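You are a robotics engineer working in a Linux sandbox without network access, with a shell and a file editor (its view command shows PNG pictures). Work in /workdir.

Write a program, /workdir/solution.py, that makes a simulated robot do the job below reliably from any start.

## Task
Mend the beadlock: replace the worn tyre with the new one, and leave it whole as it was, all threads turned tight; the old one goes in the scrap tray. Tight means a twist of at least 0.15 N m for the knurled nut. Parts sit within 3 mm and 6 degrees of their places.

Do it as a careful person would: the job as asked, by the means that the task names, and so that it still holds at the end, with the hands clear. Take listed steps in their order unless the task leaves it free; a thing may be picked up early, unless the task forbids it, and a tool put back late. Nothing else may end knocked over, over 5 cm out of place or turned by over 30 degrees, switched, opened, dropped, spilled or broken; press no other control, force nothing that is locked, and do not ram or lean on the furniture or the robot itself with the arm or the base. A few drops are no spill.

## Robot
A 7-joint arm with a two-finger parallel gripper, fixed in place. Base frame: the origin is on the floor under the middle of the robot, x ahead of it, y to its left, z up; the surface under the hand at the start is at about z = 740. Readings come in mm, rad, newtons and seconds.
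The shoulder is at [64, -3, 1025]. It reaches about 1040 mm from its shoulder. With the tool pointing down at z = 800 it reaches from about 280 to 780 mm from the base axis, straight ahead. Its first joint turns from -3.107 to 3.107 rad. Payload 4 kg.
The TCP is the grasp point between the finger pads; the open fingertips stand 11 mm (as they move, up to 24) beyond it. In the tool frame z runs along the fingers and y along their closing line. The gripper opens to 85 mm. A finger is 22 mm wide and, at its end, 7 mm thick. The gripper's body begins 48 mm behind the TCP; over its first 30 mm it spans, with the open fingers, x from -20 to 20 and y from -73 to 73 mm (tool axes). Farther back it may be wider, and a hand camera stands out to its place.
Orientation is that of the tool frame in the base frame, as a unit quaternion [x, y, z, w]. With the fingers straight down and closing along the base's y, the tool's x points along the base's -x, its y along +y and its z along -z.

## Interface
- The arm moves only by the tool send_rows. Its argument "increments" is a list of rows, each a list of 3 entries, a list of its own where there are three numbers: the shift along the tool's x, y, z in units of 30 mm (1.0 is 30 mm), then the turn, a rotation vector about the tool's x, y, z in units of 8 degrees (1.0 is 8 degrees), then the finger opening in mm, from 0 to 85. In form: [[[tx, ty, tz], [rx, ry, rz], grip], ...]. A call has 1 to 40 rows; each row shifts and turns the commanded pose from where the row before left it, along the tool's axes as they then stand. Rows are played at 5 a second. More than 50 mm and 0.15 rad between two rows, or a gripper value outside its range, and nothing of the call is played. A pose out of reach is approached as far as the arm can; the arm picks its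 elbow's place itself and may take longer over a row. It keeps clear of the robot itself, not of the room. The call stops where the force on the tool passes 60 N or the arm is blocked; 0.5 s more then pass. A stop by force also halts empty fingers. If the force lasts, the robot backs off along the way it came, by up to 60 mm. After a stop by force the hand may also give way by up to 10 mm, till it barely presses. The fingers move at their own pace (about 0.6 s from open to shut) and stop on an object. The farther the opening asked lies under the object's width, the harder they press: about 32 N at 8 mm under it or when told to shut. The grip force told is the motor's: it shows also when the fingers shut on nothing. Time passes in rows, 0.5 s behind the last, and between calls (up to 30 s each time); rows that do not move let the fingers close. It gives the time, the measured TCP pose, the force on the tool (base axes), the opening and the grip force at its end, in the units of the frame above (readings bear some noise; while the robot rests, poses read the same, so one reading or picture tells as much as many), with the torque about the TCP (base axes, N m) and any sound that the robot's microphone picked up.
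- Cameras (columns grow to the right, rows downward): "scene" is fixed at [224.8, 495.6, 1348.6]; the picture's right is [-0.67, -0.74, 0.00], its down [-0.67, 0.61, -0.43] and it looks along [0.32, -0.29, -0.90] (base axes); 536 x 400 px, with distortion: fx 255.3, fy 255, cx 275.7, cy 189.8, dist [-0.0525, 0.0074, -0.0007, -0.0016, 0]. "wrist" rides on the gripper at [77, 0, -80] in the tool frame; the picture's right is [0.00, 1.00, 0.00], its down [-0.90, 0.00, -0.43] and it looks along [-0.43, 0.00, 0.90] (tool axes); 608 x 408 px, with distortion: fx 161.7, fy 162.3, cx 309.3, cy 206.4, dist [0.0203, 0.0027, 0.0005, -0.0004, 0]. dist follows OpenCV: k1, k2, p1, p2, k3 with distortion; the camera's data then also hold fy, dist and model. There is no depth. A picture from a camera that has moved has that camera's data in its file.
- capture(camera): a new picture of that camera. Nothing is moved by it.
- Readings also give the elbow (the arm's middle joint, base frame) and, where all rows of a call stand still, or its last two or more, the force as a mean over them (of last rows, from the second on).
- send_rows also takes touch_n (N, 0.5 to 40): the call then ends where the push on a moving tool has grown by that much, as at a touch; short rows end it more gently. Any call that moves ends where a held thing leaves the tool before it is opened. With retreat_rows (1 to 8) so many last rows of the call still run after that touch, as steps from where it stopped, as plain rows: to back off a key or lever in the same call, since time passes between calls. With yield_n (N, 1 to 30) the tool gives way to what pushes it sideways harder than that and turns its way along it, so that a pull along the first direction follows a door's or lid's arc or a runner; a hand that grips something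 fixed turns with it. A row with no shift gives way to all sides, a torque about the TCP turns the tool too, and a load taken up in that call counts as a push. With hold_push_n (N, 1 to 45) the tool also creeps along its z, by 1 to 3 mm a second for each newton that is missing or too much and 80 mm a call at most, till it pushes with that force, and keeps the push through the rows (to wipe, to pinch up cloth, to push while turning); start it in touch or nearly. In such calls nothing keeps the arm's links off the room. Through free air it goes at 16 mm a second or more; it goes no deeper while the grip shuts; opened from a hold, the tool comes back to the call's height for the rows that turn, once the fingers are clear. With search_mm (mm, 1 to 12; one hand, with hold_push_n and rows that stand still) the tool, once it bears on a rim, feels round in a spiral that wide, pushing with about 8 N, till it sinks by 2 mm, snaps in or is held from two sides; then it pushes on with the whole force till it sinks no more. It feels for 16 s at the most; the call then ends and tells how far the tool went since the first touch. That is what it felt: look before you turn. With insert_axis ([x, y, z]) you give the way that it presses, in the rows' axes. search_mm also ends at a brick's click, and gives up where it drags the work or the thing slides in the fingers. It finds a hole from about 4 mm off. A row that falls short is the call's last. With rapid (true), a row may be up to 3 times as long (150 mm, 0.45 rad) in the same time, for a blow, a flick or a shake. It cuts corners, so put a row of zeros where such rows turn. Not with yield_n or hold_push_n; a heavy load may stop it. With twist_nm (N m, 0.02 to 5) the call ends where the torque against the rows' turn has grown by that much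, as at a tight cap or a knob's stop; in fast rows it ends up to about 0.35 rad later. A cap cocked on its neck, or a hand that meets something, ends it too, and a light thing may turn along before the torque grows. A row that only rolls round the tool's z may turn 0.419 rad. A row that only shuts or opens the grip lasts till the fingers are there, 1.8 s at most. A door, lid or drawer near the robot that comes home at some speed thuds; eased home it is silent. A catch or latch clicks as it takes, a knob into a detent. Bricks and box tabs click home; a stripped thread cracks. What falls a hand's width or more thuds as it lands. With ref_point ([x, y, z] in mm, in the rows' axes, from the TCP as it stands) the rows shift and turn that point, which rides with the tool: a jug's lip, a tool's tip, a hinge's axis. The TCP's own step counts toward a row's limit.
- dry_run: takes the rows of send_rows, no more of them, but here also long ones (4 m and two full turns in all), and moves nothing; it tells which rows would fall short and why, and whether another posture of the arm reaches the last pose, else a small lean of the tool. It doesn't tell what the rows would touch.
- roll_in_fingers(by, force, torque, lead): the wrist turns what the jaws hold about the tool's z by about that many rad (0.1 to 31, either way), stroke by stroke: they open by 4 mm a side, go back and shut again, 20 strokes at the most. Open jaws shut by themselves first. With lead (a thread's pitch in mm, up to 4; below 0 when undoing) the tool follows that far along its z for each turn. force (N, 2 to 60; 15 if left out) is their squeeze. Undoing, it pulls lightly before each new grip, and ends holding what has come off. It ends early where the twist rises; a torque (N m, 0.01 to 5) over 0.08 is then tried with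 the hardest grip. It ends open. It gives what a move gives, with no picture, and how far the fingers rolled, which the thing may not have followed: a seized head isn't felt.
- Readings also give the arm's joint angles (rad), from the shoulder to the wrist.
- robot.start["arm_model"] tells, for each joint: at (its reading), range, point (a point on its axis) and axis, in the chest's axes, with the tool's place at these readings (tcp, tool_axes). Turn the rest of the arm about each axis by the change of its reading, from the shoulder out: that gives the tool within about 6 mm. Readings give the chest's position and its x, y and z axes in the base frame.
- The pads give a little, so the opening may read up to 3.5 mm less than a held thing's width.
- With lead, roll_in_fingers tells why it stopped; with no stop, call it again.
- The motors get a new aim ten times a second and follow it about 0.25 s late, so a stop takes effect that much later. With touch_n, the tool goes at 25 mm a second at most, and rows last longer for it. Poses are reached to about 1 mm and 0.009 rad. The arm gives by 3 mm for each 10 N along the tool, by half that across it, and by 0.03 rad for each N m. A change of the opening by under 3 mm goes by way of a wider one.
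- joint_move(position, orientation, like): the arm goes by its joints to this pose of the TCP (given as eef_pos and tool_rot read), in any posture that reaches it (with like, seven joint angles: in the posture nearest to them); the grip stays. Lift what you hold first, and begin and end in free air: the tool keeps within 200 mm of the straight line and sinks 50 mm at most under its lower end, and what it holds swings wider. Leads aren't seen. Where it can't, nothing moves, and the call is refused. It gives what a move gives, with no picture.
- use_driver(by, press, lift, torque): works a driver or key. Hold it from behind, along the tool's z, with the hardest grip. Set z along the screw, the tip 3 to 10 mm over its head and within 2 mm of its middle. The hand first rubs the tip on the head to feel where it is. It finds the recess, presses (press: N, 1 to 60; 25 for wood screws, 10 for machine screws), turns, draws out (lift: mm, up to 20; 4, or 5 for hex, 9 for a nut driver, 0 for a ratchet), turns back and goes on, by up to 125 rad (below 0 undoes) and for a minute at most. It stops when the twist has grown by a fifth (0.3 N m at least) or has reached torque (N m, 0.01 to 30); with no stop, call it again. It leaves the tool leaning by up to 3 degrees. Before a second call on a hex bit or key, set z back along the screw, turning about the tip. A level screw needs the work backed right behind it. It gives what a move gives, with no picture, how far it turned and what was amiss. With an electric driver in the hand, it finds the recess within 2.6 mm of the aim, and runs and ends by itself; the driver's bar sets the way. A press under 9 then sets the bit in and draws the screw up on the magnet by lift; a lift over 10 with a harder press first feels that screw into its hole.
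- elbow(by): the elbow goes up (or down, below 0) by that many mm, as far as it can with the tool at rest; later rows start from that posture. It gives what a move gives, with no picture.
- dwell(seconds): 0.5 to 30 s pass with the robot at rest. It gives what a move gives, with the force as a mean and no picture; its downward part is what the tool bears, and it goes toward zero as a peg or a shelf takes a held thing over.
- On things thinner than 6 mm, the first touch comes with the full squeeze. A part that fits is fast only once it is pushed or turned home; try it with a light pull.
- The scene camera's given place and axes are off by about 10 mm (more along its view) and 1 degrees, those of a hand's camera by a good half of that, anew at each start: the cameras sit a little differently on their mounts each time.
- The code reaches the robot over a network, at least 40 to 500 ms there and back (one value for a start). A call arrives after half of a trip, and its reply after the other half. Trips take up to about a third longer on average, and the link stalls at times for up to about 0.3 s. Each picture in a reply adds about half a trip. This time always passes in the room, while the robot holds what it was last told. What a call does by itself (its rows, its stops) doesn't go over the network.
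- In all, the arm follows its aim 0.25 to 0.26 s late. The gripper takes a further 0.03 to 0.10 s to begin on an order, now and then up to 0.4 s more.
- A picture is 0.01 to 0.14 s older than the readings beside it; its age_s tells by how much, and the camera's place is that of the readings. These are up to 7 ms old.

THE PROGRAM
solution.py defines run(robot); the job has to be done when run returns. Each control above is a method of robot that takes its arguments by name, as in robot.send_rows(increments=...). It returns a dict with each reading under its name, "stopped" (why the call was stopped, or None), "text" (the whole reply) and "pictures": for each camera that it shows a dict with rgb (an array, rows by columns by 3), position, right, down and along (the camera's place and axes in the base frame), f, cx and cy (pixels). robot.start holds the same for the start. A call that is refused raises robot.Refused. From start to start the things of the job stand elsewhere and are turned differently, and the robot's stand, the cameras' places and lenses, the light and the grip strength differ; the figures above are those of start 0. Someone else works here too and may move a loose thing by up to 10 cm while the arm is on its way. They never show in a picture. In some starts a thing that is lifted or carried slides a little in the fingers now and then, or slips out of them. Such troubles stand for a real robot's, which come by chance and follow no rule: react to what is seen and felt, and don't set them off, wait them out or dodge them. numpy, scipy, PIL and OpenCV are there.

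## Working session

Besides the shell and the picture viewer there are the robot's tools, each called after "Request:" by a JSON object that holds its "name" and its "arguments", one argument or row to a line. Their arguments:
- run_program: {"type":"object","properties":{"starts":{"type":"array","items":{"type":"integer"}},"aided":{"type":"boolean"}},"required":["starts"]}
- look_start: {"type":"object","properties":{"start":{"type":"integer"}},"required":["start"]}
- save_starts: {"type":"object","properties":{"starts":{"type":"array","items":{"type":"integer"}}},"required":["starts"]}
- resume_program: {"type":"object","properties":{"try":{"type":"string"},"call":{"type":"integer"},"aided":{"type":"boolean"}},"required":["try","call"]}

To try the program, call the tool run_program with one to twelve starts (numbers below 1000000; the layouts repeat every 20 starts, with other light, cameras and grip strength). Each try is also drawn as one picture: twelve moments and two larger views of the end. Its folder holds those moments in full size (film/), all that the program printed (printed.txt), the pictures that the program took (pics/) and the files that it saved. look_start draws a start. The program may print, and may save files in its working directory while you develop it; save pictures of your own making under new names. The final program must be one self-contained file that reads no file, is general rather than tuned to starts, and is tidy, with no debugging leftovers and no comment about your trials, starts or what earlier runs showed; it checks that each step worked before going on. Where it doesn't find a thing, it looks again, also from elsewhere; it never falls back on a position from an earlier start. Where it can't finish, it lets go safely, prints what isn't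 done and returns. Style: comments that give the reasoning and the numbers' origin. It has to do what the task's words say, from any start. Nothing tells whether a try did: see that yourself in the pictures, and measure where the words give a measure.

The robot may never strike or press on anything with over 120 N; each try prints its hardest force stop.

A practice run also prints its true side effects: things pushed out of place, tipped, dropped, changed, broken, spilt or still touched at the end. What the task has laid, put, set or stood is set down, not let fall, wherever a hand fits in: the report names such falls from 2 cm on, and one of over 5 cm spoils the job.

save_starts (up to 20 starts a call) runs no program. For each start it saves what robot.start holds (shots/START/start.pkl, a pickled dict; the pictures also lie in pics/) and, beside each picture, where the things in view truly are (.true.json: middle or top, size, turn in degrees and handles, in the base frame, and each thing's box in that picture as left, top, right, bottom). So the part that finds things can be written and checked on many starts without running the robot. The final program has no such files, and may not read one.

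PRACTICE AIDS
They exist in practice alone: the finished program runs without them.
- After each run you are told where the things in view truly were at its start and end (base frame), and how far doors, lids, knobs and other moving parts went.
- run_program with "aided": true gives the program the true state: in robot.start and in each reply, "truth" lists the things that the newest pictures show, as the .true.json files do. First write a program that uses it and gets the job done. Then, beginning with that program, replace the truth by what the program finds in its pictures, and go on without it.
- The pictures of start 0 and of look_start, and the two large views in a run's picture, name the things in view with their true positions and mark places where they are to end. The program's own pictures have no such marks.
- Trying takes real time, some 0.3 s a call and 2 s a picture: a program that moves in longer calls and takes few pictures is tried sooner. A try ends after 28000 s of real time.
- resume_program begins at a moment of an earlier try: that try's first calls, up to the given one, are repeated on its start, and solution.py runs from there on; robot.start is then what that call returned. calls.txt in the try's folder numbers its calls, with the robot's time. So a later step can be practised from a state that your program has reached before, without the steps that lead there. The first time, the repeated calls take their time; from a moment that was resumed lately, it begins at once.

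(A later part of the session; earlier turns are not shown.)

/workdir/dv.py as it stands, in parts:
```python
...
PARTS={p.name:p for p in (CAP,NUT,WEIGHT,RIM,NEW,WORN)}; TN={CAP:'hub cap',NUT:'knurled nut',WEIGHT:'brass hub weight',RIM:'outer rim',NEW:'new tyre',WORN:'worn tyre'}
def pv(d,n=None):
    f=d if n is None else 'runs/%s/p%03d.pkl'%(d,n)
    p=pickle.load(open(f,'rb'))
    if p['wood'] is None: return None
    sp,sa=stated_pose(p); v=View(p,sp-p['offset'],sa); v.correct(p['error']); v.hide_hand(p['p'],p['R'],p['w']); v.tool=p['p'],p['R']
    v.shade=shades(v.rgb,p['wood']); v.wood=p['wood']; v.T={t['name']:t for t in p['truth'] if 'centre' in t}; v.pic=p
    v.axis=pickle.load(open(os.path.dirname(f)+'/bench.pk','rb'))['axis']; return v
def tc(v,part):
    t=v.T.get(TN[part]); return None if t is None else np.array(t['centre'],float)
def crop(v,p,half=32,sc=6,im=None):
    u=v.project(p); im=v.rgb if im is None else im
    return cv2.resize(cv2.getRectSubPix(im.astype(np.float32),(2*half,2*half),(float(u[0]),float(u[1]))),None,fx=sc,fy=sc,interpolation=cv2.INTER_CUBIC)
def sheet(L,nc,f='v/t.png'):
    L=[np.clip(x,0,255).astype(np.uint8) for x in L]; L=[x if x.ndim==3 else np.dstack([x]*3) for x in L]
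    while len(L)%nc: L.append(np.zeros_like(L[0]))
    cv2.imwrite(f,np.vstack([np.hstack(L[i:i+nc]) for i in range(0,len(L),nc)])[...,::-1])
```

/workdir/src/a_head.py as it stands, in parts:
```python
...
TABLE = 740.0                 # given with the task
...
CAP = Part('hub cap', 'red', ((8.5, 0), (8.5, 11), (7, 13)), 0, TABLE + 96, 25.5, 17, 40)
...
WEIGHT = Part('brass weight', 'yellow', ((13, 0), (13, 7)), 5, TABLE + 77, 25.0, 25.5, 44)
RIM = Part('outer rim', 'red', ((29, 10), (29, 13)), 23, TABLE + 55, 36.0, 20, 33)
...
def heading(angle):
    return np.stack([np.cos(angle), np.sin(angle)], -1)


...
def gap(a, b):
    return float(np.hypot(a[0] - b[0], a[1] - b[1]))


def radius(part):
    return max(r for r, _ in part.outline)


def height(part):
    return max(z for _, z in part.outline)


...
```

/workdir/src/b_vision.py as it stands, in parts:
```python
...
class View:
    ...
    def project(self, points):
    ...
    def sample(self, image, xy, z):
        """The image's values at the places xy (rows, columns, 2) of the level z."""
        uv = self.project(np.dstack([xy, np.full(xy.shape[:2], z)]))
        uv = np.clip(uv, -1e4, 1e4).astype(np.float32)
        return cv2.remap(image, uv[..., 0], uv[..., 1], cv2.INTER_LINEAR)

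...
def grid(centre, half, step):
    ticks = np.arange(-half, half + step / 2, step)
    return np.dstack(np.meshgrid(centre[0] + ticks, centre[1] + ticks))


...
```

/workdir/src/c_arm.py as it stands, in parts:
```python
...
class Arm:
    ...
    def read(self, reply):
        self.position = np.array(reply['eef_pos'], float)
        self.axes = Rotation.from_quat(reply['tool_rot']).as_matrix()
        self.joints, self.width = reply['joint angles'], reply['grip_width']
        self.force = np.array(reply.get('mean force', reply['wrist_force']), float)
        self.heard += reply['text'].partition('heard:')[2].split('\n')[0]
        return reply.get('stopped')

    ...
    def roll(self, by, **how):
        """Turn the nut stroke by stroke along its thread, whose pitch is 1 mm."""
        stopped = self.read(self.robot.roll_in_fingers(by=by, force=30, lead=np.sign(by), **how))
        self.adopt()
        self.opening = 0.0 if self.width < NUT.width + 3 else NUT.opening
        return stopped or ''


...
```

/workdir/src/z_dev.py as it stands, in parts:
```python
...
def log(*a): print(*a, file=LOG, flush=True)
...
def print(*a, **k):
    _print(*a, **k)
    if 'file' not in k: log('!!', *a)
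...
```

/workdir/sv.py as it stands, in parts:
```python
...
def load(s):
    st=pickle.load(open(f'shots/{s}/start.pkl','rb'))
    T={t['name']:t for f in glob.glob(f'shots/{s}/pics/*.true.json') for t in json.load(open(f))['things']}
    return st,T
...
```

```bash
cd /workdir && cat > pose.py <<'E'
def unit(v):
    return v / np.maximum(np.linalg.norm(v, axis=-1, keepdims=True), 1e-9)


def outline_score(views, part, centres, axes, reach):
    r, z = np.array(part.outline, float).T
    z = z - z.mean()
    good = seen = whole = 0
    for view in views:
        distance = np.linalg.norm(centres - view.position, axis=1)[:, None, None]
        sight = unit(centres - view.position)
        side = unit(np.cross(view.axes[:, 1], sight))
        normals = heading(np.arange(24) * np.pi / 12) @ np.stack([side, np.cross(sight, side)], 1)
        normals = unit(normals - sight[:, None] * r.max() / distance)
        along = normals @ axes[:, :, None]
        across = normals - along * axes[:, None]
        k = (along * z + np.linalg.norm(across, axis=2, keepdims=True) * r).argmax(2)[..., None]
        corners = view.project(centres[:, None] + z[k] * axes[:, None] + r[k] * unit(across))
        chords = np.roll(corners, -1, 1) - corners
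        points = np.hstack([corners + chords / 4, corners + 3 * chords / 4])
        chords = np.hstack([chords, chords])
        length = np.linalg.norm(chords, axis=2)
        length /= length.sum(1, keepdims=True)
        step = unit(chords) * np.maximum(reach * view.lens[0, 0] / distance, 1.0)
        out = step[..., ::-1] * [1, -1]
        def pick(image, uv):
            uv = np.clip(uv, -1e4, 1e4).astype(np.float32)
            return cv2.remap(image, uv[..., 0], uv[..., 1], cv2.INTER_LINEAR)
        logs = np.log(view.rgb + 8)
        contrast = [np.abs(pick(logs, points + d) - pick(logs, points - d)).max(2) for d in (out, step)]
        edge = (contrast[0] - contrast[1]).clip(0)
        edge = edge / (edge + E0)
        inside, outside = pick(view.shade[part.colour], points - out), pick(view.shade[part.colour], points + out)
        weight = length * pick(view.clear, points - out) * pick(view.clear, points + out)
        good = good + (weight * inside * (W0 * (1 - outside) + (1 - W0) * edge)).sum(1)
        seen = seen + weight.sum(1)
    return good / np.maximum(seen, 0.6 * len(views))
E0, W0 = 0.15, 0.25

def find_fallen(views, part, cells, levels, seed=0):
    """cells (n,2), levels (n,)"""
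    rng = np.random.default_rng(seed)
    r, z = np.array(part.outline, float).T
    z = z - z.mean()
    n = 300000
    k = rng.integers(len(cells), size=n)
    tilt = np.choose(rng.integers(3, size=n), [0, np.pi / 2, rng.uniform(0, np.pi / 2, n)])
    axes = np.c_[np.sin(tilt)[:, None] * heading(rng.uniform(0, 2 * np.pi, n)), np.cos(tilt)]
    level = TABLE + (levels[k] - TABLE) * rng.uniform(-1, 2, n).clip(0, 1)
    below = (np.outer(np.sin(tilt), r) - np.outer(np.cos(tilt), z)).max(1)
    centres = np.c_[cells[k] + rng.uniform(-2, 2, (n, 2)), level + below]
    side = unit(np.cross(axes, [0.6, 0.8, 0.01]))
    wall = (part.hole + r.max()) / 2 * np.stack([side, -side, np.cross(axes, side), np.cross(side, axes)], 1)
    colour = 0
    for view in views:
        uv = np.clip(view.project(centres[:, None] + wall).reshape(-1, 400, 2), -1e4, 1e4).astype(np.float32)
        colour = colour + cv2.remap(view.shade[part.colour] * view.clear + 0.5 * (1 - view.clear), uv[..., 0], uv[..., 1], cv2.INTER_LINEAR, borderValue=0.5).reshape(n, 4).mean(1)
    keep = np.argsort(-colour)[:20000]
    centres, axes = centres[keep], axes[keep]
    size = r.max()
    score = outline_score(views, part, centres, axes, 0.2 * size)
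    for count, spread in ((150, 0.2), (80, 0.15), (40, 0.1), (20, 0.07), (10, 0.05), (10, 0.03), (5, 0.02)):
        keep = np.argsort(-score)[:count]
        m = 6000 // count
        noise = rng.normal(size=(2, count, m, 3)) * spread * rng.uniform(0, 1, (count, m, 1))
        centres = (centres[keep, None] + noise[0] * size).reshape(-1, 3)
        axes = unit(axes[keep, None] + 2 * noise[1]).reshape(-1, 3)
        score = outline_score(views, part, centres, axes, spread * size).reshape(count, m)
        keep = score.argmax(1) + m * np.arange(count)
        centres, axes, score = centres[keep], axes[keep], score.max(1)
    k = score.argmax()
    return centres[k], axes[k] * np.sign(axes[k, 2]), float(score[k]), centres, score
E
cat > a.py <<'E'
from dv import *
import re,time
from multiprocessing import Pool
exec(open('pose.py').read())
def cases():
    C=[]
    for d in sorted(glob.glob('runs/029_*')):
        for l in open(d+'/log.txt'):
            m=re.match(r'!! LANDED (.*) (back|off) r .* n (\d+)',l)
            if m:
                part=[p for p in TN if TN[p]==m[1]][0]; n=int(m[3])
                fs=[f for f in sorted(glob.glob(d+'/p*.pkl')) if int(f[-7:-4])>n][:3]
                if len(fs)==3: C.append((part.name,fs))
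    C.append((CAP.name,['runs/028_start2/p%03d.pkl'%n for n in (3,6,9)]))
    return C
def one(c):
    part=PARTS[c[0]]; V=[pv(f) for f in c[1]]; t=[v.T[TN[part]] for v in V if TN[part] in v.T][0]; T=np.array(t['centre'],float)
    axis=V[0].axis; b=pickle.load(open(os.path.dirname(c[1][0])+'/bench.pk','rb')); cells=grid(axis,340,4.0)
    d=np.linalg.norm(cells-axis,axis=2); top=np.where(d<55,808,np.where(d<60,746,740)).astype(float); top[d<15]=830
    ok=(np.linalg.norm(cells-T[:2],axis=2)<200)&~b['leaflet']&(ndimage.distance_transform_edt(~b['bare'])*4<70)
    for o in PARTS.values():
        if o!=part and part.lean and o.lean:
            for v in V:
                if TN[o] in v.T: ok&=np.linalg.norm(cells-v.T[TN[o]]['centre'][:2],axis=2)>50
    t0=time.process_time(); c_,a,s,cs,ss=find_fallen(V,part,cells[ok],top[ok]); t0=time.process_time()-t0
    if part==RIM: c_=c_-a*0.5
    far=np.linalg.norm(cs-c_,axis=1)>8
    return '%-22s %-13s r%3d z%d tilt %3d | err %s tilt %3.0f az %4.0f (yaw %4.0f) score %.2f next %.2f %.1fs'%(c[1][0][5:-4],part.name,gap(T,axis),T[2],t['tilt'],np.round(c_-T,1),np.degrees(np.arccos(a[2])),np.degrees(np.arctan2(a[1],a[0])),t['yaw'],s,ss[far].max(initial=0),t0)
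if __name__=='__main__':
    cv2.setNumThreads(1)
    with Pool(os.cpu_count()) as P: print('\n'.join(sorted(P.map(one,cases()),key=lambda s:s[23:30])))
E
nproc; OMP_NUM_THREADS=1 OPENBLAS_NUM_THREADS=1 python3 a.py
```

```text
2
029_start0/p085        brass weight  r121 z743 tilt   0 | err [ 0.4 -0.1  1.7] tilt   4 az   -2 (yaw    9) score 0.65 next 0.00 3.3s
029_start1/p110        brass weight  r122 z743 tilt   0 | err [-0.6 -0.7  3.7] tilt  21 az -128 (yaw -162) score 0.60 next 0.00 3.9s
029_start11/p113       brass weight  r 70 z743 tilt 180 | err [ 0.1 -0.7  2. ] tilt  31 az  -26 (yaw  -39) score 0.49 next 0.00 3.2s
029_start2/p092        brass weight  r119 z743 tilt   0 | err [-0.3  0.3  1.9] tilt  12 az  101 (yaw  -30) score 0.67 next 0.00 3.2s
029_start4/p179        brass weight  r 33 z811 tilt   0 | err [0.8 0.3 1.5] tilt  23 az   25 (yaw   16) score 0.53 next 0.00 3.1s
029_start8/p116        brass weight  r 36 z811 tilt   3 | err [0.1 0.  2.9] tilt  23 az  173 (yaw  -98) score 0.65 next 0.00 3.4s
029_start0/p033        hub cap       r122 z746 tilt   0 | err [ 0.1 -0.1  3.4] tilt   1 az  109 (yaw  -18) score 0.71 next 0.00 3.7s
029_start1/p045        hub cap       r123 z746 tilt   0 | err [-0.1  0.3  4.2] tilt   1 az   35 (yaw  -88) score 0.69 next 0.00 3.7s
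029_start10/p029       hub cap       r201 z748 tilt  85 | err [ 1.1 -0.4  1.6] tilt  86 az   -0 (yaw  -99) score 0.75 next 0.00 3.2s
029_start11/p029       hub cap       r121 z746 tilt   0 | err [-0.4  0.2  3.9] tilt   2 az   64 (yaw  -14) score 0.69 next 0.00 3.7s
029_start2/p029        hub cap       r109 z746 tilt   0 | err [-0.1 -0.6  4.2] tilt   1 az  102 (yaw  -53) score 0.71 next 0.00 3.4s
029_start3/p029        hub cap       r108 z746 tilt   0 | err [-0.2 -0.7  3.6] tilt   4 az  175 (yaw   -4) score 0.68 next 0.00 3.4s
029_start4/p045        hub cap       r118 z746 tilt   0 | err [-0.  -0.5  3.7] tilt   0 az  140 (yaw   -9) score 0.64 next 0.00 3.4s
029_start5/p045        hub cap       r124 z746 tilt   0 | err [-0.6  0.2  3.6] tilt   1 az  114 (yaw  -34) score 0.73 next 0.00 3.5s
029_start6/p049        hub cap       r 91 z748 tilt  85 | err [0.9 0.6 1.8] tilt  86 az   43 (yaw  -37) score 0.78 next 0.00 3.4s
029_start7/p047        hub cap       r120 z746 tilt   0 | err [0.1 0.1 3.3] tilt   3 az  147 (yaw  -38) score 0.67 next 0.00 3.6s
029_start8/p033        hub cap       r118 z746 tilt   0 | err [-0.4 -0.   3.2] tilt   2 az  -53 (yaw  -97) score 0.64 next 0.00 3.4s
029_start9/p033        hub cap       r120 z746 tilt   0 | err [0.3 0.  3.4] tilt   2 az   68 (yaw  -51) score 0.69 next 0.00 3.4s
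028_start2/p003        hub cap       r156 z748 tilt  85 | err [ 0.3 -0.9  1.1] tilt  90 az  122 (yaw   33) score 0.66 next 0.00 3.3s
029_start0/p060        knurled nut   r100 z745 tilt   0 | err [ 0.2 -0.   1. ] tilt   3 az  178 (yaw  -20) score 0.82 next 0.00 3.2s
029_start1/p089        knurled nut   r 71 z745 tilt 180 | err [ 0.1 -0.5  0.9] tilt   6 az  156 (yaw   97) score 0.73 next 0.00 3.4s
029_start11/p073       knurled nut   r122 z745 tilt   0 | err [-0.3  0.5  1.4] tilt   3 az  -46 (yaw  168) score 0.77 next 0.00 3.6s
029_start2/p055        knurled nut   r 94 z745 tilt 180 | err [ 0.4 -0.9  0.8] tilt  13 az  -41 (yaw  -30) score 0.77 next 0.00 3.5s
029_start4/p104        knurled nut   r  0 z836 tilt   0 | err [0.4 0.1 0.5] tilt   1 az  114 (yaw -121) score 0.59 next 0.00 3.3s
029_start6/p095        knurled nut   r  0 z836 tilt   0 | err [ 0.2 -0.4  0.5] tilt   2 az -102 (yaw  164) score 0.56 next 0.00 3.5s
029_start7/p074        knurled nut   r 34 z813 tilt   0 | err [ 0.7 -0.9  0.5] tilt   5 az  -59 (yaw   10) score 0.55 next 0.00 3.4s
029_start8/p077        knurled nut   r117 z745 tilt   0 | err [-0.5 -0.3  0.6] tilt   4 az   18 (yaw  108) score 0.78 next 0.00 3.1s
029_start0/p209        new tyre      r 21 z827 tilt  62 | err [-0.  -0.6  2.8] tilt  60 az -146 (yaw  114) score 0.68 next 0.00 3.8s
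029_start1/p233        new tyre      r 76 z775 tilt  21 | err [ 0.3 -0.6  4.4] tilt  18 az  109 (yaw  -25) score 0.63 next 0.00 3.2s
029_start11/p234       new tyre      r100 z762 tilt   0 | err [-1.3 -0.3  2.8] tilt   7 az -135 (yaw -176) score 0.67 next 0.00 3.9s
029_start0/p125        outer rim     r238 z751 tilt   0 | err [ 0.  -0.3 -0.3] tilt   1 az  -80 (yaw   -3) score 0.61 next 0.00 3.3s
029_start1/p132        outer rim     r  0 z806 tilt   0 | err [ 0.4 -0.1  1.3] tilt   1 az  114 (yaw  -92) score 0.70 next 0.00 3.2s
029_start11/p150       outer rim     r185 z751 tilt   0 | err [-0.5 -0.2  0.3] tilt   1 az -138 (yaw    8) score 0.63 next 0.00 3.5s
029_start2/p135        outer rim     r  0 z806 tilt   0 | err [ 0.1 -0.   1.1] tilt   1 az   16 (yaw  -10) score 0.68 next 0.00 3.4s
029_start0/p157        worn tyre     r  0 z785 tilt   0 | err [-0.9  0.2 -3.3] tilt  14 az -176 (yaw   -1) score 0.56 next 0.00 3.5s
029_start1/p181        worn tyre     r  0 z785 tilt   0 | err [-0.8  0.3  0.6] tilt   3 az  153 (yaw  -93) score 0.59 next 0.00 3.5s
029_start11/p182       worn tyre     r  0 z785 tilt   0 | err [-0.9  0.  -2. ] tilt   3 az -117 (yaw    3) score 0.59 next 0.00 3.4s
029_start2/p184        worn tyre     r  0 z785 tilt   0 | err [-0.1 -0.2 -2.7] tilt   0 az    5 (yaw    0) score 0.56 next 0.00 3.3s
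```

```bash
cd /workdir && cat > b.py <<'E'
from dv import *
import a
C=[c for c in a.cases() if 'tyre' in c[0]]
for name,fs in C:
    part=PARTS[name]; V=[pv(f) for f in fs]; t=V[0].T[TN[part]]; T=np.array(t['centre'],float)
    if t['tilt']>3: continue
    rs=np.arange(20,31,0.5); zs=np.arange(8,25,1.0); S=np.zeros((len(zs),len(rs)))
    for v in V:
        lg=np.log(v.rgb+8)
        for i,z in enumerate(zs):
            ring=lambda r: v.sample(lg,T[:2]+r[:,None,None]*heading(np.arange(63)/10),T[2]+z)
            e=np.abs(ring(rs+0.8)-ring(rs-0.8)).max(2); S[i]+=(e/(e+0.2)).mean(1)/3
    k=np.unravel_index(S.argmax(),S.shape); print(fs[0],zs[k[0]],rs[k[1]],S.max(),np.median(S))
E
python3 b.py
```

```text
runs/029_start0/p157.pkl 20.0 26.0 0.6324732601642609 0.3357296325266361
runs/029_start1/p181.pkl 21.0 26.0 0.7372538894414902 0.3811388947069645
runs/029_start11/p182.pkl 19.0 26.5 0.6100797355175018 0.3445599563419819
runs/029_start11/p234.pkl 16.0 26.0 0.4972641170024872 0.30971604958176613
runs/029_start2/p184.pkl 19.0 26.5 0.6027326136827469 0.33524229377508163
```

```bash
cd /workdir && cat > pose.py <<'E'
def unit(v):
    return v / np.maximum(np.linalg.norm(v, axis=-1, keepdims=True), 1e-9)

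def pick(image, uv):
    uv = np.clip(uv, -1e4, 1e4).astype(np.float32)
    return cv2.remap(image, uv[..., 0], uv[..., 1], cv2.INTER_LINEAR)

def depth_below(part, axes):
    r, z = np.array(part.outline, float).T
    up = axes[..., 2:]
    return (np.sqrt(np.maximum(1 - up ** 2, 0)) * r + up * (height(part) / 2 - z)).max(-1)

def edge_marks(view, colour, corners, reach):
    corners = view.project(corners)
    chords = np.roll(corners, -1, 1) - corners
    points = np.hstack([corners + chords / 4, corners + 3 * chords / 4])
    chords = np.hstack([chords, chords])
    along = unit(chords) * reach
    out = along[..., ::-1] * [1, -1]
    logs = np.log(view.rgb + 8)
    across, lengthwise = [np.abs(pick(logs, points + d) - pick(logs, points - d)).max(2) for d in (out, along)]
    edge = np.maximum(across - lengthwise, 0)
    inside, outside = [pick(view.shade[colour], points + d) for d in (-out, out)]
    length = np.linalg.norm(chords, axis=2)
    weight = length / length.sum(1, keepdims=True) * pick(view.clear, points - out) * pick(view.clear, points + out)
    return weight, edge / (edge + E0), inside, outside

def outline_score(views, part, centres, axes, reach):
    r, z = np.array(part.outline, float).T
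    z = z - height(part) / 2
    turn = heading(np.arange(24) * np.pi / 12)
    good = seen = 0
    for view in views:
        distance = np.linalg.norm(centres - view.position, axis=1)[:, None, None]
        pixels = np.maximum(reach * view.lens[0, 0] / distance, P0)
        sight = unit(centres - view.position)
        side = unit(np.cross(view.axes[:, 1], sight))
        normals = turn @ np.stack([side, np.cross(sight, side)], 1)
        normals = unit(normals - sight[:, None] * r.max() / distance)
        along = normals @ axes[:, :, None]
        across = normals - along * axes[:, None]
        k = (along * z + np.linalg.norm(across, axis=2, keepdims=True) * r).argmax(2)[..., None]
        weight, edge, inside, outside = edge_marks(view, part.colour, centres[:, None] + z[k] * axes[:, None] + r[k] * unit(across), pixels)
        mark = inside * (W0 * (1 - outside) + (1 - W0) * edge)
        good, seen = good + (weight * mark).sum(1), seen + weight.sum(1)
        if part.lean:
            face = -axes * np.sign(np.sum(axes * sight, 1, keepdims=True))
            side = unit(np.cross(face, sight))
            bore = (centres + 19.5 * face)[:, None] + 26 * turn @ np.stack([side, np.cross(side, face)], 1)
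            weight, edge, _, outside = edge_marks(view, part.colour, bore, pixels)
            good, seen = good + B0 * (weight * edge * outside).sum(1), seen + B0 * weight.sum(1)
    return good / np.maximum(seen, 0.6 * len(views)) + F0 * (np.abs(axes[:, 2]) > 0.998)
E0, W0, P0, B0, F0 = [float(x) for x in os.environ.get('PAR','0.3 0.2 1.0 0.5 0').split()]

def find_fallen(views, part, cells, levels, seed=0):
    """cells (n,2), levels (n,)"""
    rng = np.random.default_rng(seed)
    size = radius(part)
    n = 200000
    k = rng.integers(len(cells), size=n)
    tilt = rng.uniform(-1, 2, n).clip(0, 1) * np.pi / 2
    axes = np.c_[np.sin(tilt)[:, None] * heading(rng.uniform(0, 2 * np.pi, n)), np.cos(tilt)]
    level = TABLE + (levels[k] - TABLE) * rng.uniform(-1, 2, n).clip(0, 1)
    centres = np.c_[cells[k] + rng.uniform(-2, 2, (n, 2)), level + depth_below(part, axes)]
    side = unit(np.cross(axes, [0.6, 0.8, 0.01]))
    wall = centres + (part.hole + size) / 2 * np.stack([side, -side, np.cross(axes, side), np.cross(side, axes)])
    colour = sum(pick((view.shade[part.colour] - 0.5) * view.clear, view.project(wall).reshape(4000, -1, 2)).reshape(4, n).sum(0) for view in views)
    keep = np.argsort(-colour)[:20000]
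    centres, axes = centres[keep], axes[keep]
    score = outline_score(views, part, centres, axes, 0.2 * size)
    for count, spread in ((150, 0.2), (80, 0.15), (40, 0.1), (20, 0.07), (10, 0.05), (10, 0.03), (5, 0.02)):
        keep = np.argsort(-score)[:count]
        m = 6000 // count
        noise = rng.normal(size=(2, count, m, 3)) * spread * rng.uniform(0, 1, (count, m, 1))
        centres = (centres[keep, None] + noise[0] * size).reshape(-1, 3)
        axes = unit(axes[keep, None] + 3 * noise[1]).reshape(-1, 3)
        score = outline_score(views, part, centres, axes, spread * size).reshape(count, m)
        keep = score.argmax(1) + m * np.arange(count)
        centres, axes, score = centres[keep], axes[keep], score.max(1)
    k = score.argmax()
    return centres[k], axes[k] * np.sign(axes[k, 2]), float(score[k]), centres, score
E
python3 - <<'E'
s=open('/workdir/a.py').read()
s=s.replace("    t0=time.process_time(); c_,a,s,cs,ss=","    if os.environ.get('NEG'): ok&=np.linalg.norm(cells-T[:2],axis=2)>radius(part)*2+40\n    t0=time.process_time(); c_,a,s,cs,ss=")
s=s.replace("    if part==RIM: c_=c_-a*0.5\n","    if part==RIM: c_=c_+a*4.5\n")
s=s.replace(" next %.2f %.1fs'"," %.1fs'").replace("s,ss[far].max(initial=0),t0","s,t0").replace("(yaw %4.0f) ","").replace("t['yaw'],","").replace("'%-22s","'%-16s").replace("s[23:30]","s[17:24]").replace("c[1][0][5:-4]","c[1][0][9:-4]")
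open('/workdir/a.py','w').write(s)
E
export OMP_NUM_THREADS=1 OPENBLAS_NUM_THREADS=1; python3 a.py; NEG=1 python3 a.py | awk '{print $2,$3,$(NF-1)}' | awk '{a[$1" "$2]=a[$1" "$2]" "$3} END{for(k in a)print k,a[k]}'
```

```text
start0/p085      brass weight  r121 z743 tilt   0 | err [ 0.4 -0.   1.7] tilt   4 az   -7 score 0.53 3.2s
start1/p110      brass weight  r122 z743 tilt   0 | err [-0.5 -0.7  3.9] tilt  22 az -125 score 0.50 3.2s
start11/p113     brass weight  r 70 z743 tilt 180 | err [ 0.1 -0.7  1.9] tilt  31 az  -27 score 0.40 3.0s
start2/p092      brass weight  r119 z743 tilt   0 | err [-0.3  0.3  1.8] tilt  11 az   96 score 0.54 3.3s
start4/p179      brass weight  r 33 z811 tilt   0 | err [0.8 0.3 1.5] tilt  23 az   27 score 0.45 3.3s
start8/p116      brass weight  r 36 z811 tilt   3 | err [0.  0.  2.8] tilt  23 az  174 score 0.55 3.0s
start0/p033      hub cap       r122 z746 tilt   0 | err [ 0.1 -0.2  2. ] tilt   2 az   98 score 0.60 3.3s
start1/p045      hub cap       r123 z746 tilt   0 | err [-0.1  0.3  2.7] tilt   1 az   51 score 0.61 2.9s
start10/p029     hub cap       r201 z748 tilt  85 | err [-0.3 -0.3  1.3] tilt  84 az   -0 score 0.64 3.2s
start11/p029     hub cap       r121 z746 tilt   0 | err [-0.4  0.1  2.4] tilt   1 az   48 score 0.59 3.2s
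start2/p029      hub cap       r109 z746 tilt   0 | err [-0.1 -0.6  2.6] tilt   1 az   70 score 0.59 3.1s
start3/p029      hub cap       r108 z746 tilt   0 | err [-0.1 -0.7  2.1] tilt   4 az  174 score 0.56 2.8s
start4/p045      hub cap       r118 z746 tilt   0 | err [ 0.  -0.5  2.2] tilt   1 az  139 score 0.56 2.9s
start5/p045      hub cap       r124 z746 tilt   0 | err [-0.6  0.1  2. ] tilt   1 az  179 score 0.64 3.1s
start6/p049      hub cap       r 91 z748 tilt  85 | err [-0.2 -0.5  1.7] tilt  86 az   43 score 0.67 2.9s
start7/p047      hub cap       r120 z746 tilt   0 | err [0.1 0.1 1.8] tilt   2 az  128 score 0.57 3.1s
start8/p033      hub cap       r118 z746 tilt   0 | err [-0.4  0.1  1.6] tilt   2 az  -80 score 0.54 3.1s
start9/p033      hub cap       r120 z746 tilt   0 | err [0.3 0.  1.8] tilt   2 az   67 score 0.59 3.2s
start2/p003      hub cap       r156 z748 tilt  85 | err [-0.5  0.3  1.1] tilt  89 az  -58 score 0.56 3.1s
start0/p060      knurled nut   r100 z745 tilt   0 | err [ 0.1 -0.   0.9] tilt   4 az  167 score 0.71 3.0s
start1/p089      knurled nut   r 71 z745 tilt 180 | err [-0.  -0.4  1. ] tilt   6 az  164 score 0.64 3.0s
start11/p073     knurled nut   r122 z745 tilt   0 | err [-0.3  0.5  1.4] tilt   4 az  -47 score 0.67 3.2s
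start2/p055      knurled nut   r 94 z745 tilt 180 | err [ 0.3 -0.9  1. ] tilt  16 az  -36 score 0.66 2.9s
start4/p104      knurled nut   r  0 z836 tilt   0 | err [0.4 0.1 0.5] tilt   1 az  108 score 0.50 3.3s
start6/p095      knurled nut   r  0 z836 tilt   0 | err [ 0.2 -0.3  0.6] tilt   2 az -145 score 0.47 2.8s
start7/p074      knurled nut   r 34 z813 tilt   0 | err [ 0.7 -0.8  0.5] tilt   6 az  -51 score 0.46 3.0s
start8/p077      knurled nut   r117 z745 tilt   0 | err [-0.5 -0.3  0.7] tilt   5 az   -8 score 0.68 3.1s
start0/p209      new tyre      r 21 z827 tilt  62 | err [0.2 0.1 2.4] tilt  61 az -146 score 0.50 5.6s
start1/p233      new tyre      r 76 z775 tilt  21 | err [ 0.3 -0.8  3.8] tilt  18 az  113 score 0.52 5.5s
start11/p234     new tyre      r100 z762 tilt   0 | err [-0.8 -0.   2.6] tilt   0 az  -22 score 0.53 5.7s
start0/p125      outer rim     r238 z751 tilt   0 | err [-0.  -0.3 -0.2] tilt   1 az  -91 score 0.49 3.1s
start1/p132      outer rim     r  0 z806 tilt   0 | err [ 0.5 -0.   1.3] tilt   1 az  133 score 0.59 2.9s
start11/p150     outer rim     r185 z751 tilt   0 | err [-0.5 -0.2  0.3] tilt   2 az -150 score 0.50 3.0s
start2/p135      outer rim     r  0 z806 tilt   0 | err [0.  0.1 1.1] tilt   1 az    8 score 0.56 3.4s
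start0/p157      worn tyre     r  0 z785 tilt   0 | err [-0.4 -0.1 -1.5] tilt   0 az  -14 score 0.43 5.3s
start1/p181      worn tyre     r  0 z785 tilt   0 | err [-0.4  0.2 -0.1] tilt   1 az   81 score 0.50 5.3s
start11/p182     worn tyre     r  0 z785 tilt   0 | err [-1.   0.1 -2.4] tilt   0 az   34 score 0.47 5.5s
start2/p184      worn tyre     r  0 z785 tilt   0 | err [-0.2 -0.4 -3.1] tilt   0 az   93 score 0.46 5.7s
knurled nut  0.38 0.43 0.31 0.36 0.44 0.44 0.40 0.41
hub cap  0.27 0.28 0.00 0.23 0.23 0.22 0.25 0.29 0.23 0.28 0.24 0.28 0.20
brass weight  0.32 0.18 0.37 0.16 0.40 0.37
worn tyre  0.44 0.34 0.27 0.22
outer rim  0.16 0.17 0.11 0.17
new tyre  0.22 0.30 0.34
```

```bash
cd /workdir && cat > b.py <<'E'
from dv import *
import a
L=[];M=[]
for name,fs in [c for c in a.cases() if 'weight' in c[0]][1:5]:
    for f in fs:
        v=pv(f); c=tc(v,WEIGHT)
        if c is None: c=tc(pv(fs[0]),WEIGHT)
        L.append(np.vstack([crop(v,c,22,5),np.dstack([crop(v,c,22,5,v.shade['yellow'])*255]*3)]))
fs=sorted(glob.glob('runs/027_start1/p*.pkl'))
for f in [f for f in fs if int(f[-7:-4])>172][:6]:
    v=pv(f); c=tc(v,WEIGHT)
    if c is None: continue
    L.append(np.vstack([crop(v,c,22,5),np.dstack([crop(v,c,22,5,v.shade['yellow'])*255]*3)]))
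sheet(L,6)
E
python3 b.py
```

```text
(no output)
```

View /workdir/v/t.png

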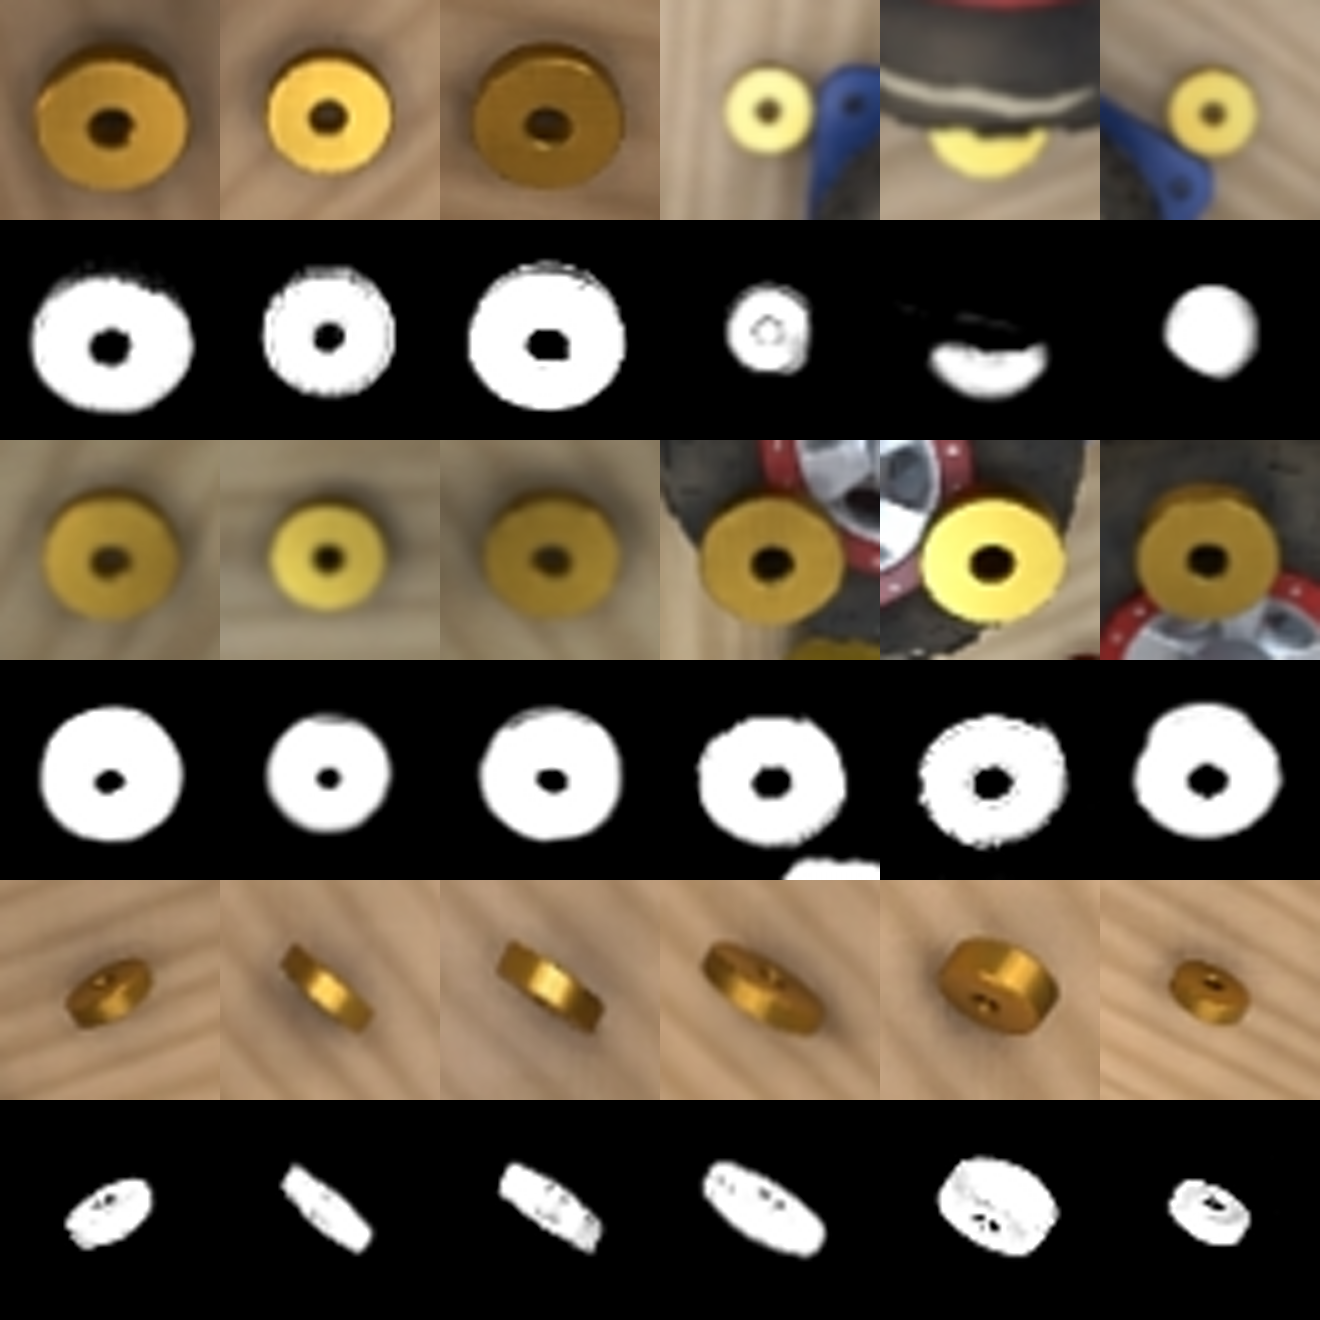

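```bash
cd /workdir && python3 - <<'E'
s=open('/workdir/pose.py').read()
s=s.replace("        if part.lean:\n","        if part.hole:\n").replace("19.5 * face","height(part) / 2 * face").replace("+ 26 * turn","+ {30:26,5:3.3,23:22.7}[part.hole] * turn")
open('/workdir/pose.py','w').write(s)
s=open('/workdir/a.py').read()
s=s.replace("    return C\n","    fs=[f for f in sorted(glob.glob('runs/027_start1/p*.pkl')) if int(f[-7:-4])>172]\n    C.append((WEIGHT.name,fs[:3]))\n    return [c for i,c in enumerate(C) if c[0]!=CAP.name or i%3==0]\n")
open('/workdir/a.py','w').write(s)
E
export OMP_NUM_THREADS=1 OPENBLAS_NUM_THREADS=1 PAR="0.2 0.3 1.0 0.5 0"; python3 a.py; NEG=1 python3 a.py | awk '{print $2,$3,$(NF-1)}' | awk '{a[$1" "$2]=a[$1" "$2]" "$3} END{for(k in a)print k,a[k]}'
```

```text
start0/p085      brass weight  r121 z743 tilt   0 | err [ 0.2 -0.2  1.5] tilt   2 az -161 score 0.68 5.5s
start1/p110      brass weight  r122 z743 tilt   0 | err [ 0.5 -0.4  1.9] tilt   3 az  133 score 0.60 5.6s
start11/p113     brass weight  r 70 z743 tilt 180 | err [-0.3 -0.5  1.1] tilt  12 az -174 score 0.50 5.2s
start2/p092      brass weight  r119 z743 tilt   0 | err [-0.2 -0.   1.7] tilt   3 az   87 score 0.68 5.1s
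start4/p179      brass weight  r 33 z811 tilt   0 | err [ 0.6 -0.   0.5] tilt   3 az   98 score 0.60 4.4s
start8/p116      brass weight  r 36 z811 tilt   3 | err [-0.   0.1  1.6] tilt   8 az  -69 score 0.65 4.5s
start1/p176      brass weight  r123 z752 tilt  90 | err [ 0.8 -0.1 -0.2] tilt  89 az   10 score 0.62 4.6s
start0/p033      hub cap       r122 z746 tilt   0 | err [ 0.1 -0.2  1.9] tilt   2 az  103 score 0.68 3.3s
start1/p045      hub cap       r123 z746 tilt   0 | err [-0.1  0.3  2.7] tilt   1 az   16 score 0.67 3.4s
start10/p029     hub cap       r201 z748 tilt  85 | err [-0.3 -0.3  1.5] tilt  86 az   -0 score 0.73 3.2s
start3/p029      hub cap       r108 z746 tilt   0 | err [-0.1 -0.7  2.1] tilt   3 az  175 score 0.65 3.2s
start8/p033      hub cap       r118 z746 tilt   0 | err [-0.4  0.   1.8] tilt   2 az  -39 score 0.62 2.7s
start9/p033      hub cap       r120 z746 tilt   0 | err [ 0.3 -0.   1.9] tilt   3 az   77 score 0.67 2.7s
start0/p060      knurled nut   r100 z745 tilt   0 | err [ 0.2 -0.1  1.4] tilt   1 az -153 score 0.77 5.4s
start1/p089      knurled nut   r 71 z745 tilt 180 | err [-0.  -0.4  1.4] tilt   3 az -179 score 0.71 5.9s
start11/p073     knurled nut   r122 z745 tilt   0 | err [-0.3  0.5  1.6] tilt   1 az  -98 score 0.73 4.9s
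start2/p055      knurled nut   r 94 z745 tilt 180 | err [ 0.2 -0.8  0.9] tilt   3 az  -76 score 0.72 5.2s
start4/p104      knurled nut   r  0 z836 tilt   0 | err [ 0.3 -0.2  1.8] tilt   5 az  -90 score 0.55 4.9s
start6/p095      knurled nut   r  0 z836 tilt   0 | err [ 0.3 -0.4  2.1] tilt   8 az -122 score 0.52 4.3s
start7/p074      knurled nut   r 34 z813 tilt   0 | err [ 0.6 -0.5  0.9] tilt   5 az  -62 score 0.60 4.3s
start8/p077      knurled nut   r117 z745 tilt   0 | err [-0.6 -0.3  0.9] tilt   2 az    7 score 0.73 4.6s
start0/p209      new tyre      r 21 z827 tilt  62 | err [ 0.8 -0.2  2.3] tilt  59 az -144 score 0.55 6.1s
start1/p233      new tyre      r 76 z775 tilt  21 | err [ 0.6 -2.1  1.8] tilt  20 az  110 score 0.54 5.0s
start11/p234     new tyre      r100 z762 tilt   0 | err [-0.8 -0.1  2.2] tilt   1 az  -16 score 0.58 5.3s
start0/p125      outer rim     r238 z751 tilt   0 | err [-0.  -0.1 -0.3] tilt   1 az  -97 score 0.58 5.8s
start1/p132      outer rim     r  0 z806 tilt   0 | err [ 0.5 -0.1  0.7] tilt   2 az  146 score 0.65 5.3s
start11/p150     outer rim     r185 z751 tilt   0 | err [-0.3 -0.2  0.3] tilt   0 az -147 score 0.58 5.5s
start2/p135      outer rim     r  0 z806 tilt   0 | err [-0.   0.   0.8] tilt   1 az   48 score 0.60 5.1s
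start0/p157      worn tyre     r  0 z785 tilt   0 | err [-0.2  0.  -2.4] tilt   0 az  170 score 0.51 5.7s
start1/p181      worn tyre     r  0 z785 tilt   0 | err [-0.6 -0.3 -0.1] tilt   2 az   25 score 0.58 5.0s
start11/p182     worn tyre     r  0 z785 tilt   0 | err [-0.9  0.2 -3. ] tilt   1 az -159 score 0.55 5.3s
start2/p184      worn tyre     r  0 z785 tilt   0 | err [-0.1 -0.4 -3.3] tilt   0 az  116 score 0.53 5.4s
knurled nut  0.41 0.52 0.39 0.45 0.46 0.44 0.49 0.47
hub cap  0.29 0.27 0.00 0.26 0.27 0.28
brass weight  0.39 0.26 0.47 0.34 0.46 0.47 0.48
worn tyre  0.55 0.39 0.53 0.38
outer rim  0.13 0.16 0.10 0.13
new tyre  0.26 0.33 0.35
```

```bash
cd /workdir && python3 - <<'E'
s=open('/workdir/a.py').read()
s=s.replace("    far=np","    if os.environ.get('NEG'):\n        TT={k:t for v in V for k,t in v.T.items()}; k=min(TT,key=lambda k:np.linalg.norm(np.array(TT[k]['centre'])-c_)); return '%-16s %-13s %.2f near %s %s tilt %.0f'%(c[1][0][9:-4],part.name,s,k,np.round(c_-TT[k]['centre']),np.degrees(np.arccos(a[2])))\n    far=np")
s=s.replace("c[0]!=CAP.name or i%3==0]","(c[0]!=CAP.name or i%3==0) and not (os.environ.get('NEG') and c[0] in (CAP.name,RIM.name))]")
open('/workdir/a.py','w').write(s)
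E
export OMP_NUM_THREADS=1 OPENBLAS_NUM_THREADS=1 PAR="0.2 0.3 1.0 0.5 0"; NEG=1 python3 a.py
```

```text
start0/p085      brass weight  0.39 near scrap tray [-40. -68.   2.] tilt 80
start1/p110      brass weight  0.26 near outer rim [-40. -36.  -7.] tilt 83
start11/p113     brass weight  0.47 near scrap tray [-38.  62.  -4.] tilt 87
start2/p092      brass weight  0.34 near outer rim [37. 36. 15.] tilt 41
start4/p179      brass weight  0.46 near scrap tray [-32. -70.   3.] tilt 84
start8/p116      brass weight  0.47 near scrap tray [-43.  65.  -1.] tilt 78
start1/p176      brass weight  0.48 near outer rim [ 17. -50.  20.] tilt 43
start0/p060      knurled nut   0.41 near new tyre [-1. 46. -8.] tilt 89
start1/p089      knurled nut   0.52 near new tyre [-45.  -3. -11.] tilt 79
start11/p073     knurled nut   0.39 near new tyre [-12. -42. -15.] tilt 65
start2/p055      knurled nut   0.45 near new tyre [-23. -36. -15.] tilt 64
start4/p104      knurled nut   0.46 near new tyre [ 22. -41. -11.] tilt 87
start6/p095      knurled nut   0.44 near new tyre [-21.  46.  -4.] tilt 78
start7/p074      knurled nut   0.49 near new tyre [  9. -45.  -5.] tilt 89
start8/p077      knurled nut   0.47 near new tyre [-41.  24.  -5.] tilt 85
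start0/p209      new tyre      0.26 near worn tyre [-25. -19.  21.] tilt 88
start1/p233      new tyre      0.33 near outer rim [-61. -62.  45.] tilt 39
start11/p234     new tyre      0.35 near worn tyre [-77.  24.  42.] tilt 41
start0/p157      worn tyre     0.55 near new tyre [-0.  0.  1.] tilt 8
start1/p181      worn tyre     0.39 near outer rim [-64. -72.  40.] tilt 47
start11/p182     worn tyre     0.53 near new tyre [-1.  2. -2.] tilt 4
start2/p184      worn tyre     0.38 near new tyre [ 4. -2.  3.] tilt 27
```

```bash
cd /workdir && python3 - <<'E'
import pickle,numpy as np
np.set_printoptions(precision=2,suppress=True)
s=pickle.load(open('shots/0/start.pkl','rb')); m=s['arm_model']
print(m if len(str(m))<2500 else m.keys())
E
cat runs/027_start3/log.txt | sed -n '/>> scrap/,/>> put_on outer/p' | grep -v PIC | cut -c1-150 | head -70
```

```text
{'at': [0.86533, 0.16965, 0.00908, 1.43484, -0.00157, 1.53694, 2.28464], 'range': [[-3.05433, 3.05433], [-2.19911, 2.19911], [-3.05433, 3.05433], [0.03491, 2.53073], [-3.05433, 3.05433], [-2.04204, 2.04204], [-3.05433, 3.05433]], 'point': [[60.0, 0.0, -128.4], [64.1, -3.5, 0.0], [92.0, 19.4, 207.4], [110.2, 50.7, 414.7], [241.9, 212.2, 407.7], [311.1, 292.3, 404.1], [311.0, 292.5, 236.7]], 'axis': [[0.0, 0.0, 1.0], [-0.7613, 0.6484, 0.0], [-0.1095, -0.1286, -0.9856], [-0.7555, 0.6551, -0.0015], [-0.6548, -0.7551, 0.0337], [-0.7555, 0.6551, 0.0001], [0.0, -0.0001, 1.0]], 'slides': [False, False, False, False, False, False, False], 'tcp': [311.0, 292.5, 94.6], 'tool_axes': [[-1.0, 0.0005, 0.0], [0.0005, 1.0, 0.0001], [0.0, 0.0001, -1.0]]}
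>> scrap worn tyre
     best_yaw worn tyre (416.9,-330.4;763.0) -2.32 = -2.32 
89 t340 send 8r g48  -> 367.0 -283.9 905.8 y-2.32 F -0.2 -0.1 -0.1 w48.3 
     level_on_spindle worn tyre [ 416.9 -330.4] = 762.72 
91 t341 send 3r g48  -> 374.7 -291.7 851.4 y-2.32 F -0.7 -0.2 0.3 w48.3 
92 t344 send 10r g48 touch_n=7 -> 383.9 -300.2 808.9 y-2.32 F -2.0 -0.3 0.9 w48.3 
93 t345 send 2r g38  -> 385.8 -301.3 809.0 y-2.32 F -0.8 2.0 1.1 w38.3 
94 t347 send 4r g0  -> 385.7 -301.6 808.9 y-2.32 F -1.3 1.6 1.6 w31.9 
95 t348 send 3r g0  -> 386.4 -300.6 809.5 y-2.32 F -2.6 -1.9 -3.0 w31.9 
96 t350 send 3r g0  -> 385.1 -301.7 812.2 y-2.31 F 1.2 3.6 -2.3 w31.9 
97 t351 send 3r g0  -> 387.5 -300.4 816.0 y-2.32 F -2.5 -1.6 -2.7 w31.9 
98 t352 send 3r g0  -> 384.2 -303.1 818.5 y-2.31 F 1.6 1.8 0.6 w31.9 
99 t353 send 3r g0  -> 388.3 -299.4 820.7 y-2.32 F -0.1 0.3 0.3 w31.6 
100 t355 send 3r g0  -> 382.8 -304.3 823.4 y-2.32 F 1.2 -0.3 -0.9 w31.6 
101 t357 send 7r g0  -> 389.6 -297.9 830.5 y-2.32 F 0.3 0.1 -0.9 w31.6 
102 t359 send 7r g0  -> 382.4 -305.2 830.4 y-2.32 F 0.1 0.0 -0.8 w31.6 
103 t360 send 2r g0  -> 386.0 -301.8 831.1 y-2.32 F 0.7 0.5 -0.6 w31.6 
104 t363 send 13r g0 touch_n=15 -> 386.2 -301.4 893.4 y-2.32 F 0.2 0.6 -0.1 w31.6 
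105 t364 send 1r g0  -> 386.3 -301.8 905.9 y-2.32 F 0.3 -0.4 -0.5 w31.6 
     best_yaw worn tyre (359.4,-485.4;744.0) -2.59 = -2.59 
106 t366 send 7r g0  -> 375.5 -426.6 904.6 y-2.59 F 0.0 -0.3 -1.1 w31.6 
     find_tray [ 359.4 -485.4] 140 = (356.9,-487.9;1.5) 
     best_yaw worn tyre (356.9,-487.9;744.0) -2.59 = -2.53 
108 t368 send 4r g0  -> 332.3 -453.6 905.0 y-2.53 F -0.2 -0.3 -0.7 w31.6 
     HELD worn tyre true [ 0.3 -0.9] dz 2.4 tilt 2 seen [-1.4 -2.4] 0.88 -0.95
110 t370 send 5r g0  -> 332.0 -453.8 826.1 y-2.53 F -0.5 0.3 -1.3 w31.6 
111 t372 send 6r g0 touch_n=5 -> 332.5 -453.1 801.4 y-2.53 F -0.2 0.4 -0.8 w31.6 
112 t375 send 10r g0 touch_n=5.0 -> 332.6 -453.4 790.1 y-2.53 F -0.8 0.8 0.7 w31.6 stopped in row 9: TOUCH
     set_down (356.9,-487.9;744.0) -2.53 781.00 = 0.20 
113 t376 send 2r g40  -> 332.5 -453.4 790.0 y-2.53 F 0.1 -0.0 -0.0 w40.5 
114 t377 send 1r g48  -> 330.5 -450.6 789.1 y-2.53 F -0.6 -0.8 0.2 w48.5 
115 t379 send 4r g48  -> 323.6 -440.7 832.6 y-2.53 F -0.6 0.2 0.4 w48.5 
116 t380 send 3r g48  -> 323.9 -441.5 904.4 y-2.53 F 1.4 0.1 -0.8 w48.5 
117 t381 join  -> 323.8 -441.4 905.0 y-2.53 F -0.8 0.2 0.6 w48.5 
118 t382 send 2r g85  -> 323.8 -441.4 905.1 y-2.53 F 0.1 0.1 0.1 w85.1 
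     find_part worn tyre [ 356.9 -487.9] 160 = (357.0,-488.8;744.0) 
>> put_on new tyre
     best_yaw new tyre (472.0,-186.6;740.0) -1.99 = -1.99 
120 t386 send 12r g48  -> 403.4 -156.0 906.1 y-1.99 F 0.2 0.2 0.1 w48.2 
     find_part new tyre [ 472.  -186.6] 160 = (472.0,-186.8;740.0) 
122 t388 send 4r g48  -> 420.3 -164.1 827.9 y-2.00 F 0.5 0.5 -0.3 w48.2 
123 t391 send 10r g48 touch_n=7 -> 431.1 -169.1 784.7 y-2.00 F 0.1 0.1 -0.9 w48.2 
124 t392 send 2r g38  -> 433.0 -169.7 785.2 y-1.99 F -0.4 0.2 0.2 w38.4 
125 t394 send 4r g0  -> 432.9 -169.8 785.5 y-2.00 F -0.6 -0.0 0.7 w31.6 
126 t395 send 6r g0 touch_n=15 -> 434.1 -169.8 811.4 y-2.00 F 0.2 0.1 -1.7 w31.6 
127 t397 send 4r g0  -> 433.2 -169.1 904.7 y-1.99 F 0.1 0.3 -0.5 w31.6 
128 t399 send 7r g0  -> 385.6 -301.6 903.9 y-2.32 F -0.2 -0.6 -0.9 w31.6 
     HELD new tyre true [-0. -0.] dz 2.1 tilt 3 seen [-2.3 -2.6] 0.78 1.85
130 t401 send 2r g0  -> 385.1 -300.9 895.5 y-2.32 F -0.2 0.8 -1.2 w31.1 
131 t404 send 16r g0 touch_n=5 -> 385.3 -302.8 820.6 y-2.32 F -0.4 -1.0 -0.4 w31.1 
132 t406 send 10r g0 touch_n=5.0 -> 384.8 -301.6 815.6 y-2.32 F -0.2 0.1 -0.6 w31.1 stopped in row 5: TOUCH
     set_down (416.9,-330.4;763.0) -2.32 851.00 = 7.10 
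133 t416 send 3r g0 hold_push_n=6 search_mm=5 -> 384.7 -297.4 806.7 y-2.28 F -2.4 2.0 3.8 w29.4 the tool went since the first touch: [-0.6, 4.9, -4.8]
134 t418 send 2r g40  -> 384.8 -297.5 806.8 y-2.28 F -0.2 -0.3 -0.1 w40.3 
135 t419 send 1r g48  -> 383.1 -295.2 805.5 y-2.28 F -0.3 -0.4 -0.9 w48.2 
136 t420 send 3r g48  -> 375.4 -286.5 848.6 y-2.28 F 0.2 0.1 -0.5 w48.2 
137 t421 send 2r g48  -> 376.2 -286.1 904.5 y-2.28 F 0.0 0.3 -0.6 w48.2 
138 t422 join  -> 374.5 -287.0 905.2 y-2.28 F -0.9 -0.7 -0.4 w48.2 
     best_yaw new tyre (416.9,-330.4;763.0) -2.32 = -2.32 
139 t424 send 3r g48  -> 367.0 -284.0 905.5 y-2.32 F 0.0 -0.2 0.2 w48.2 
     level_on_spindle new tyre [ 416.9 -330.4] = 762.55 
>> put_on outer rim
```

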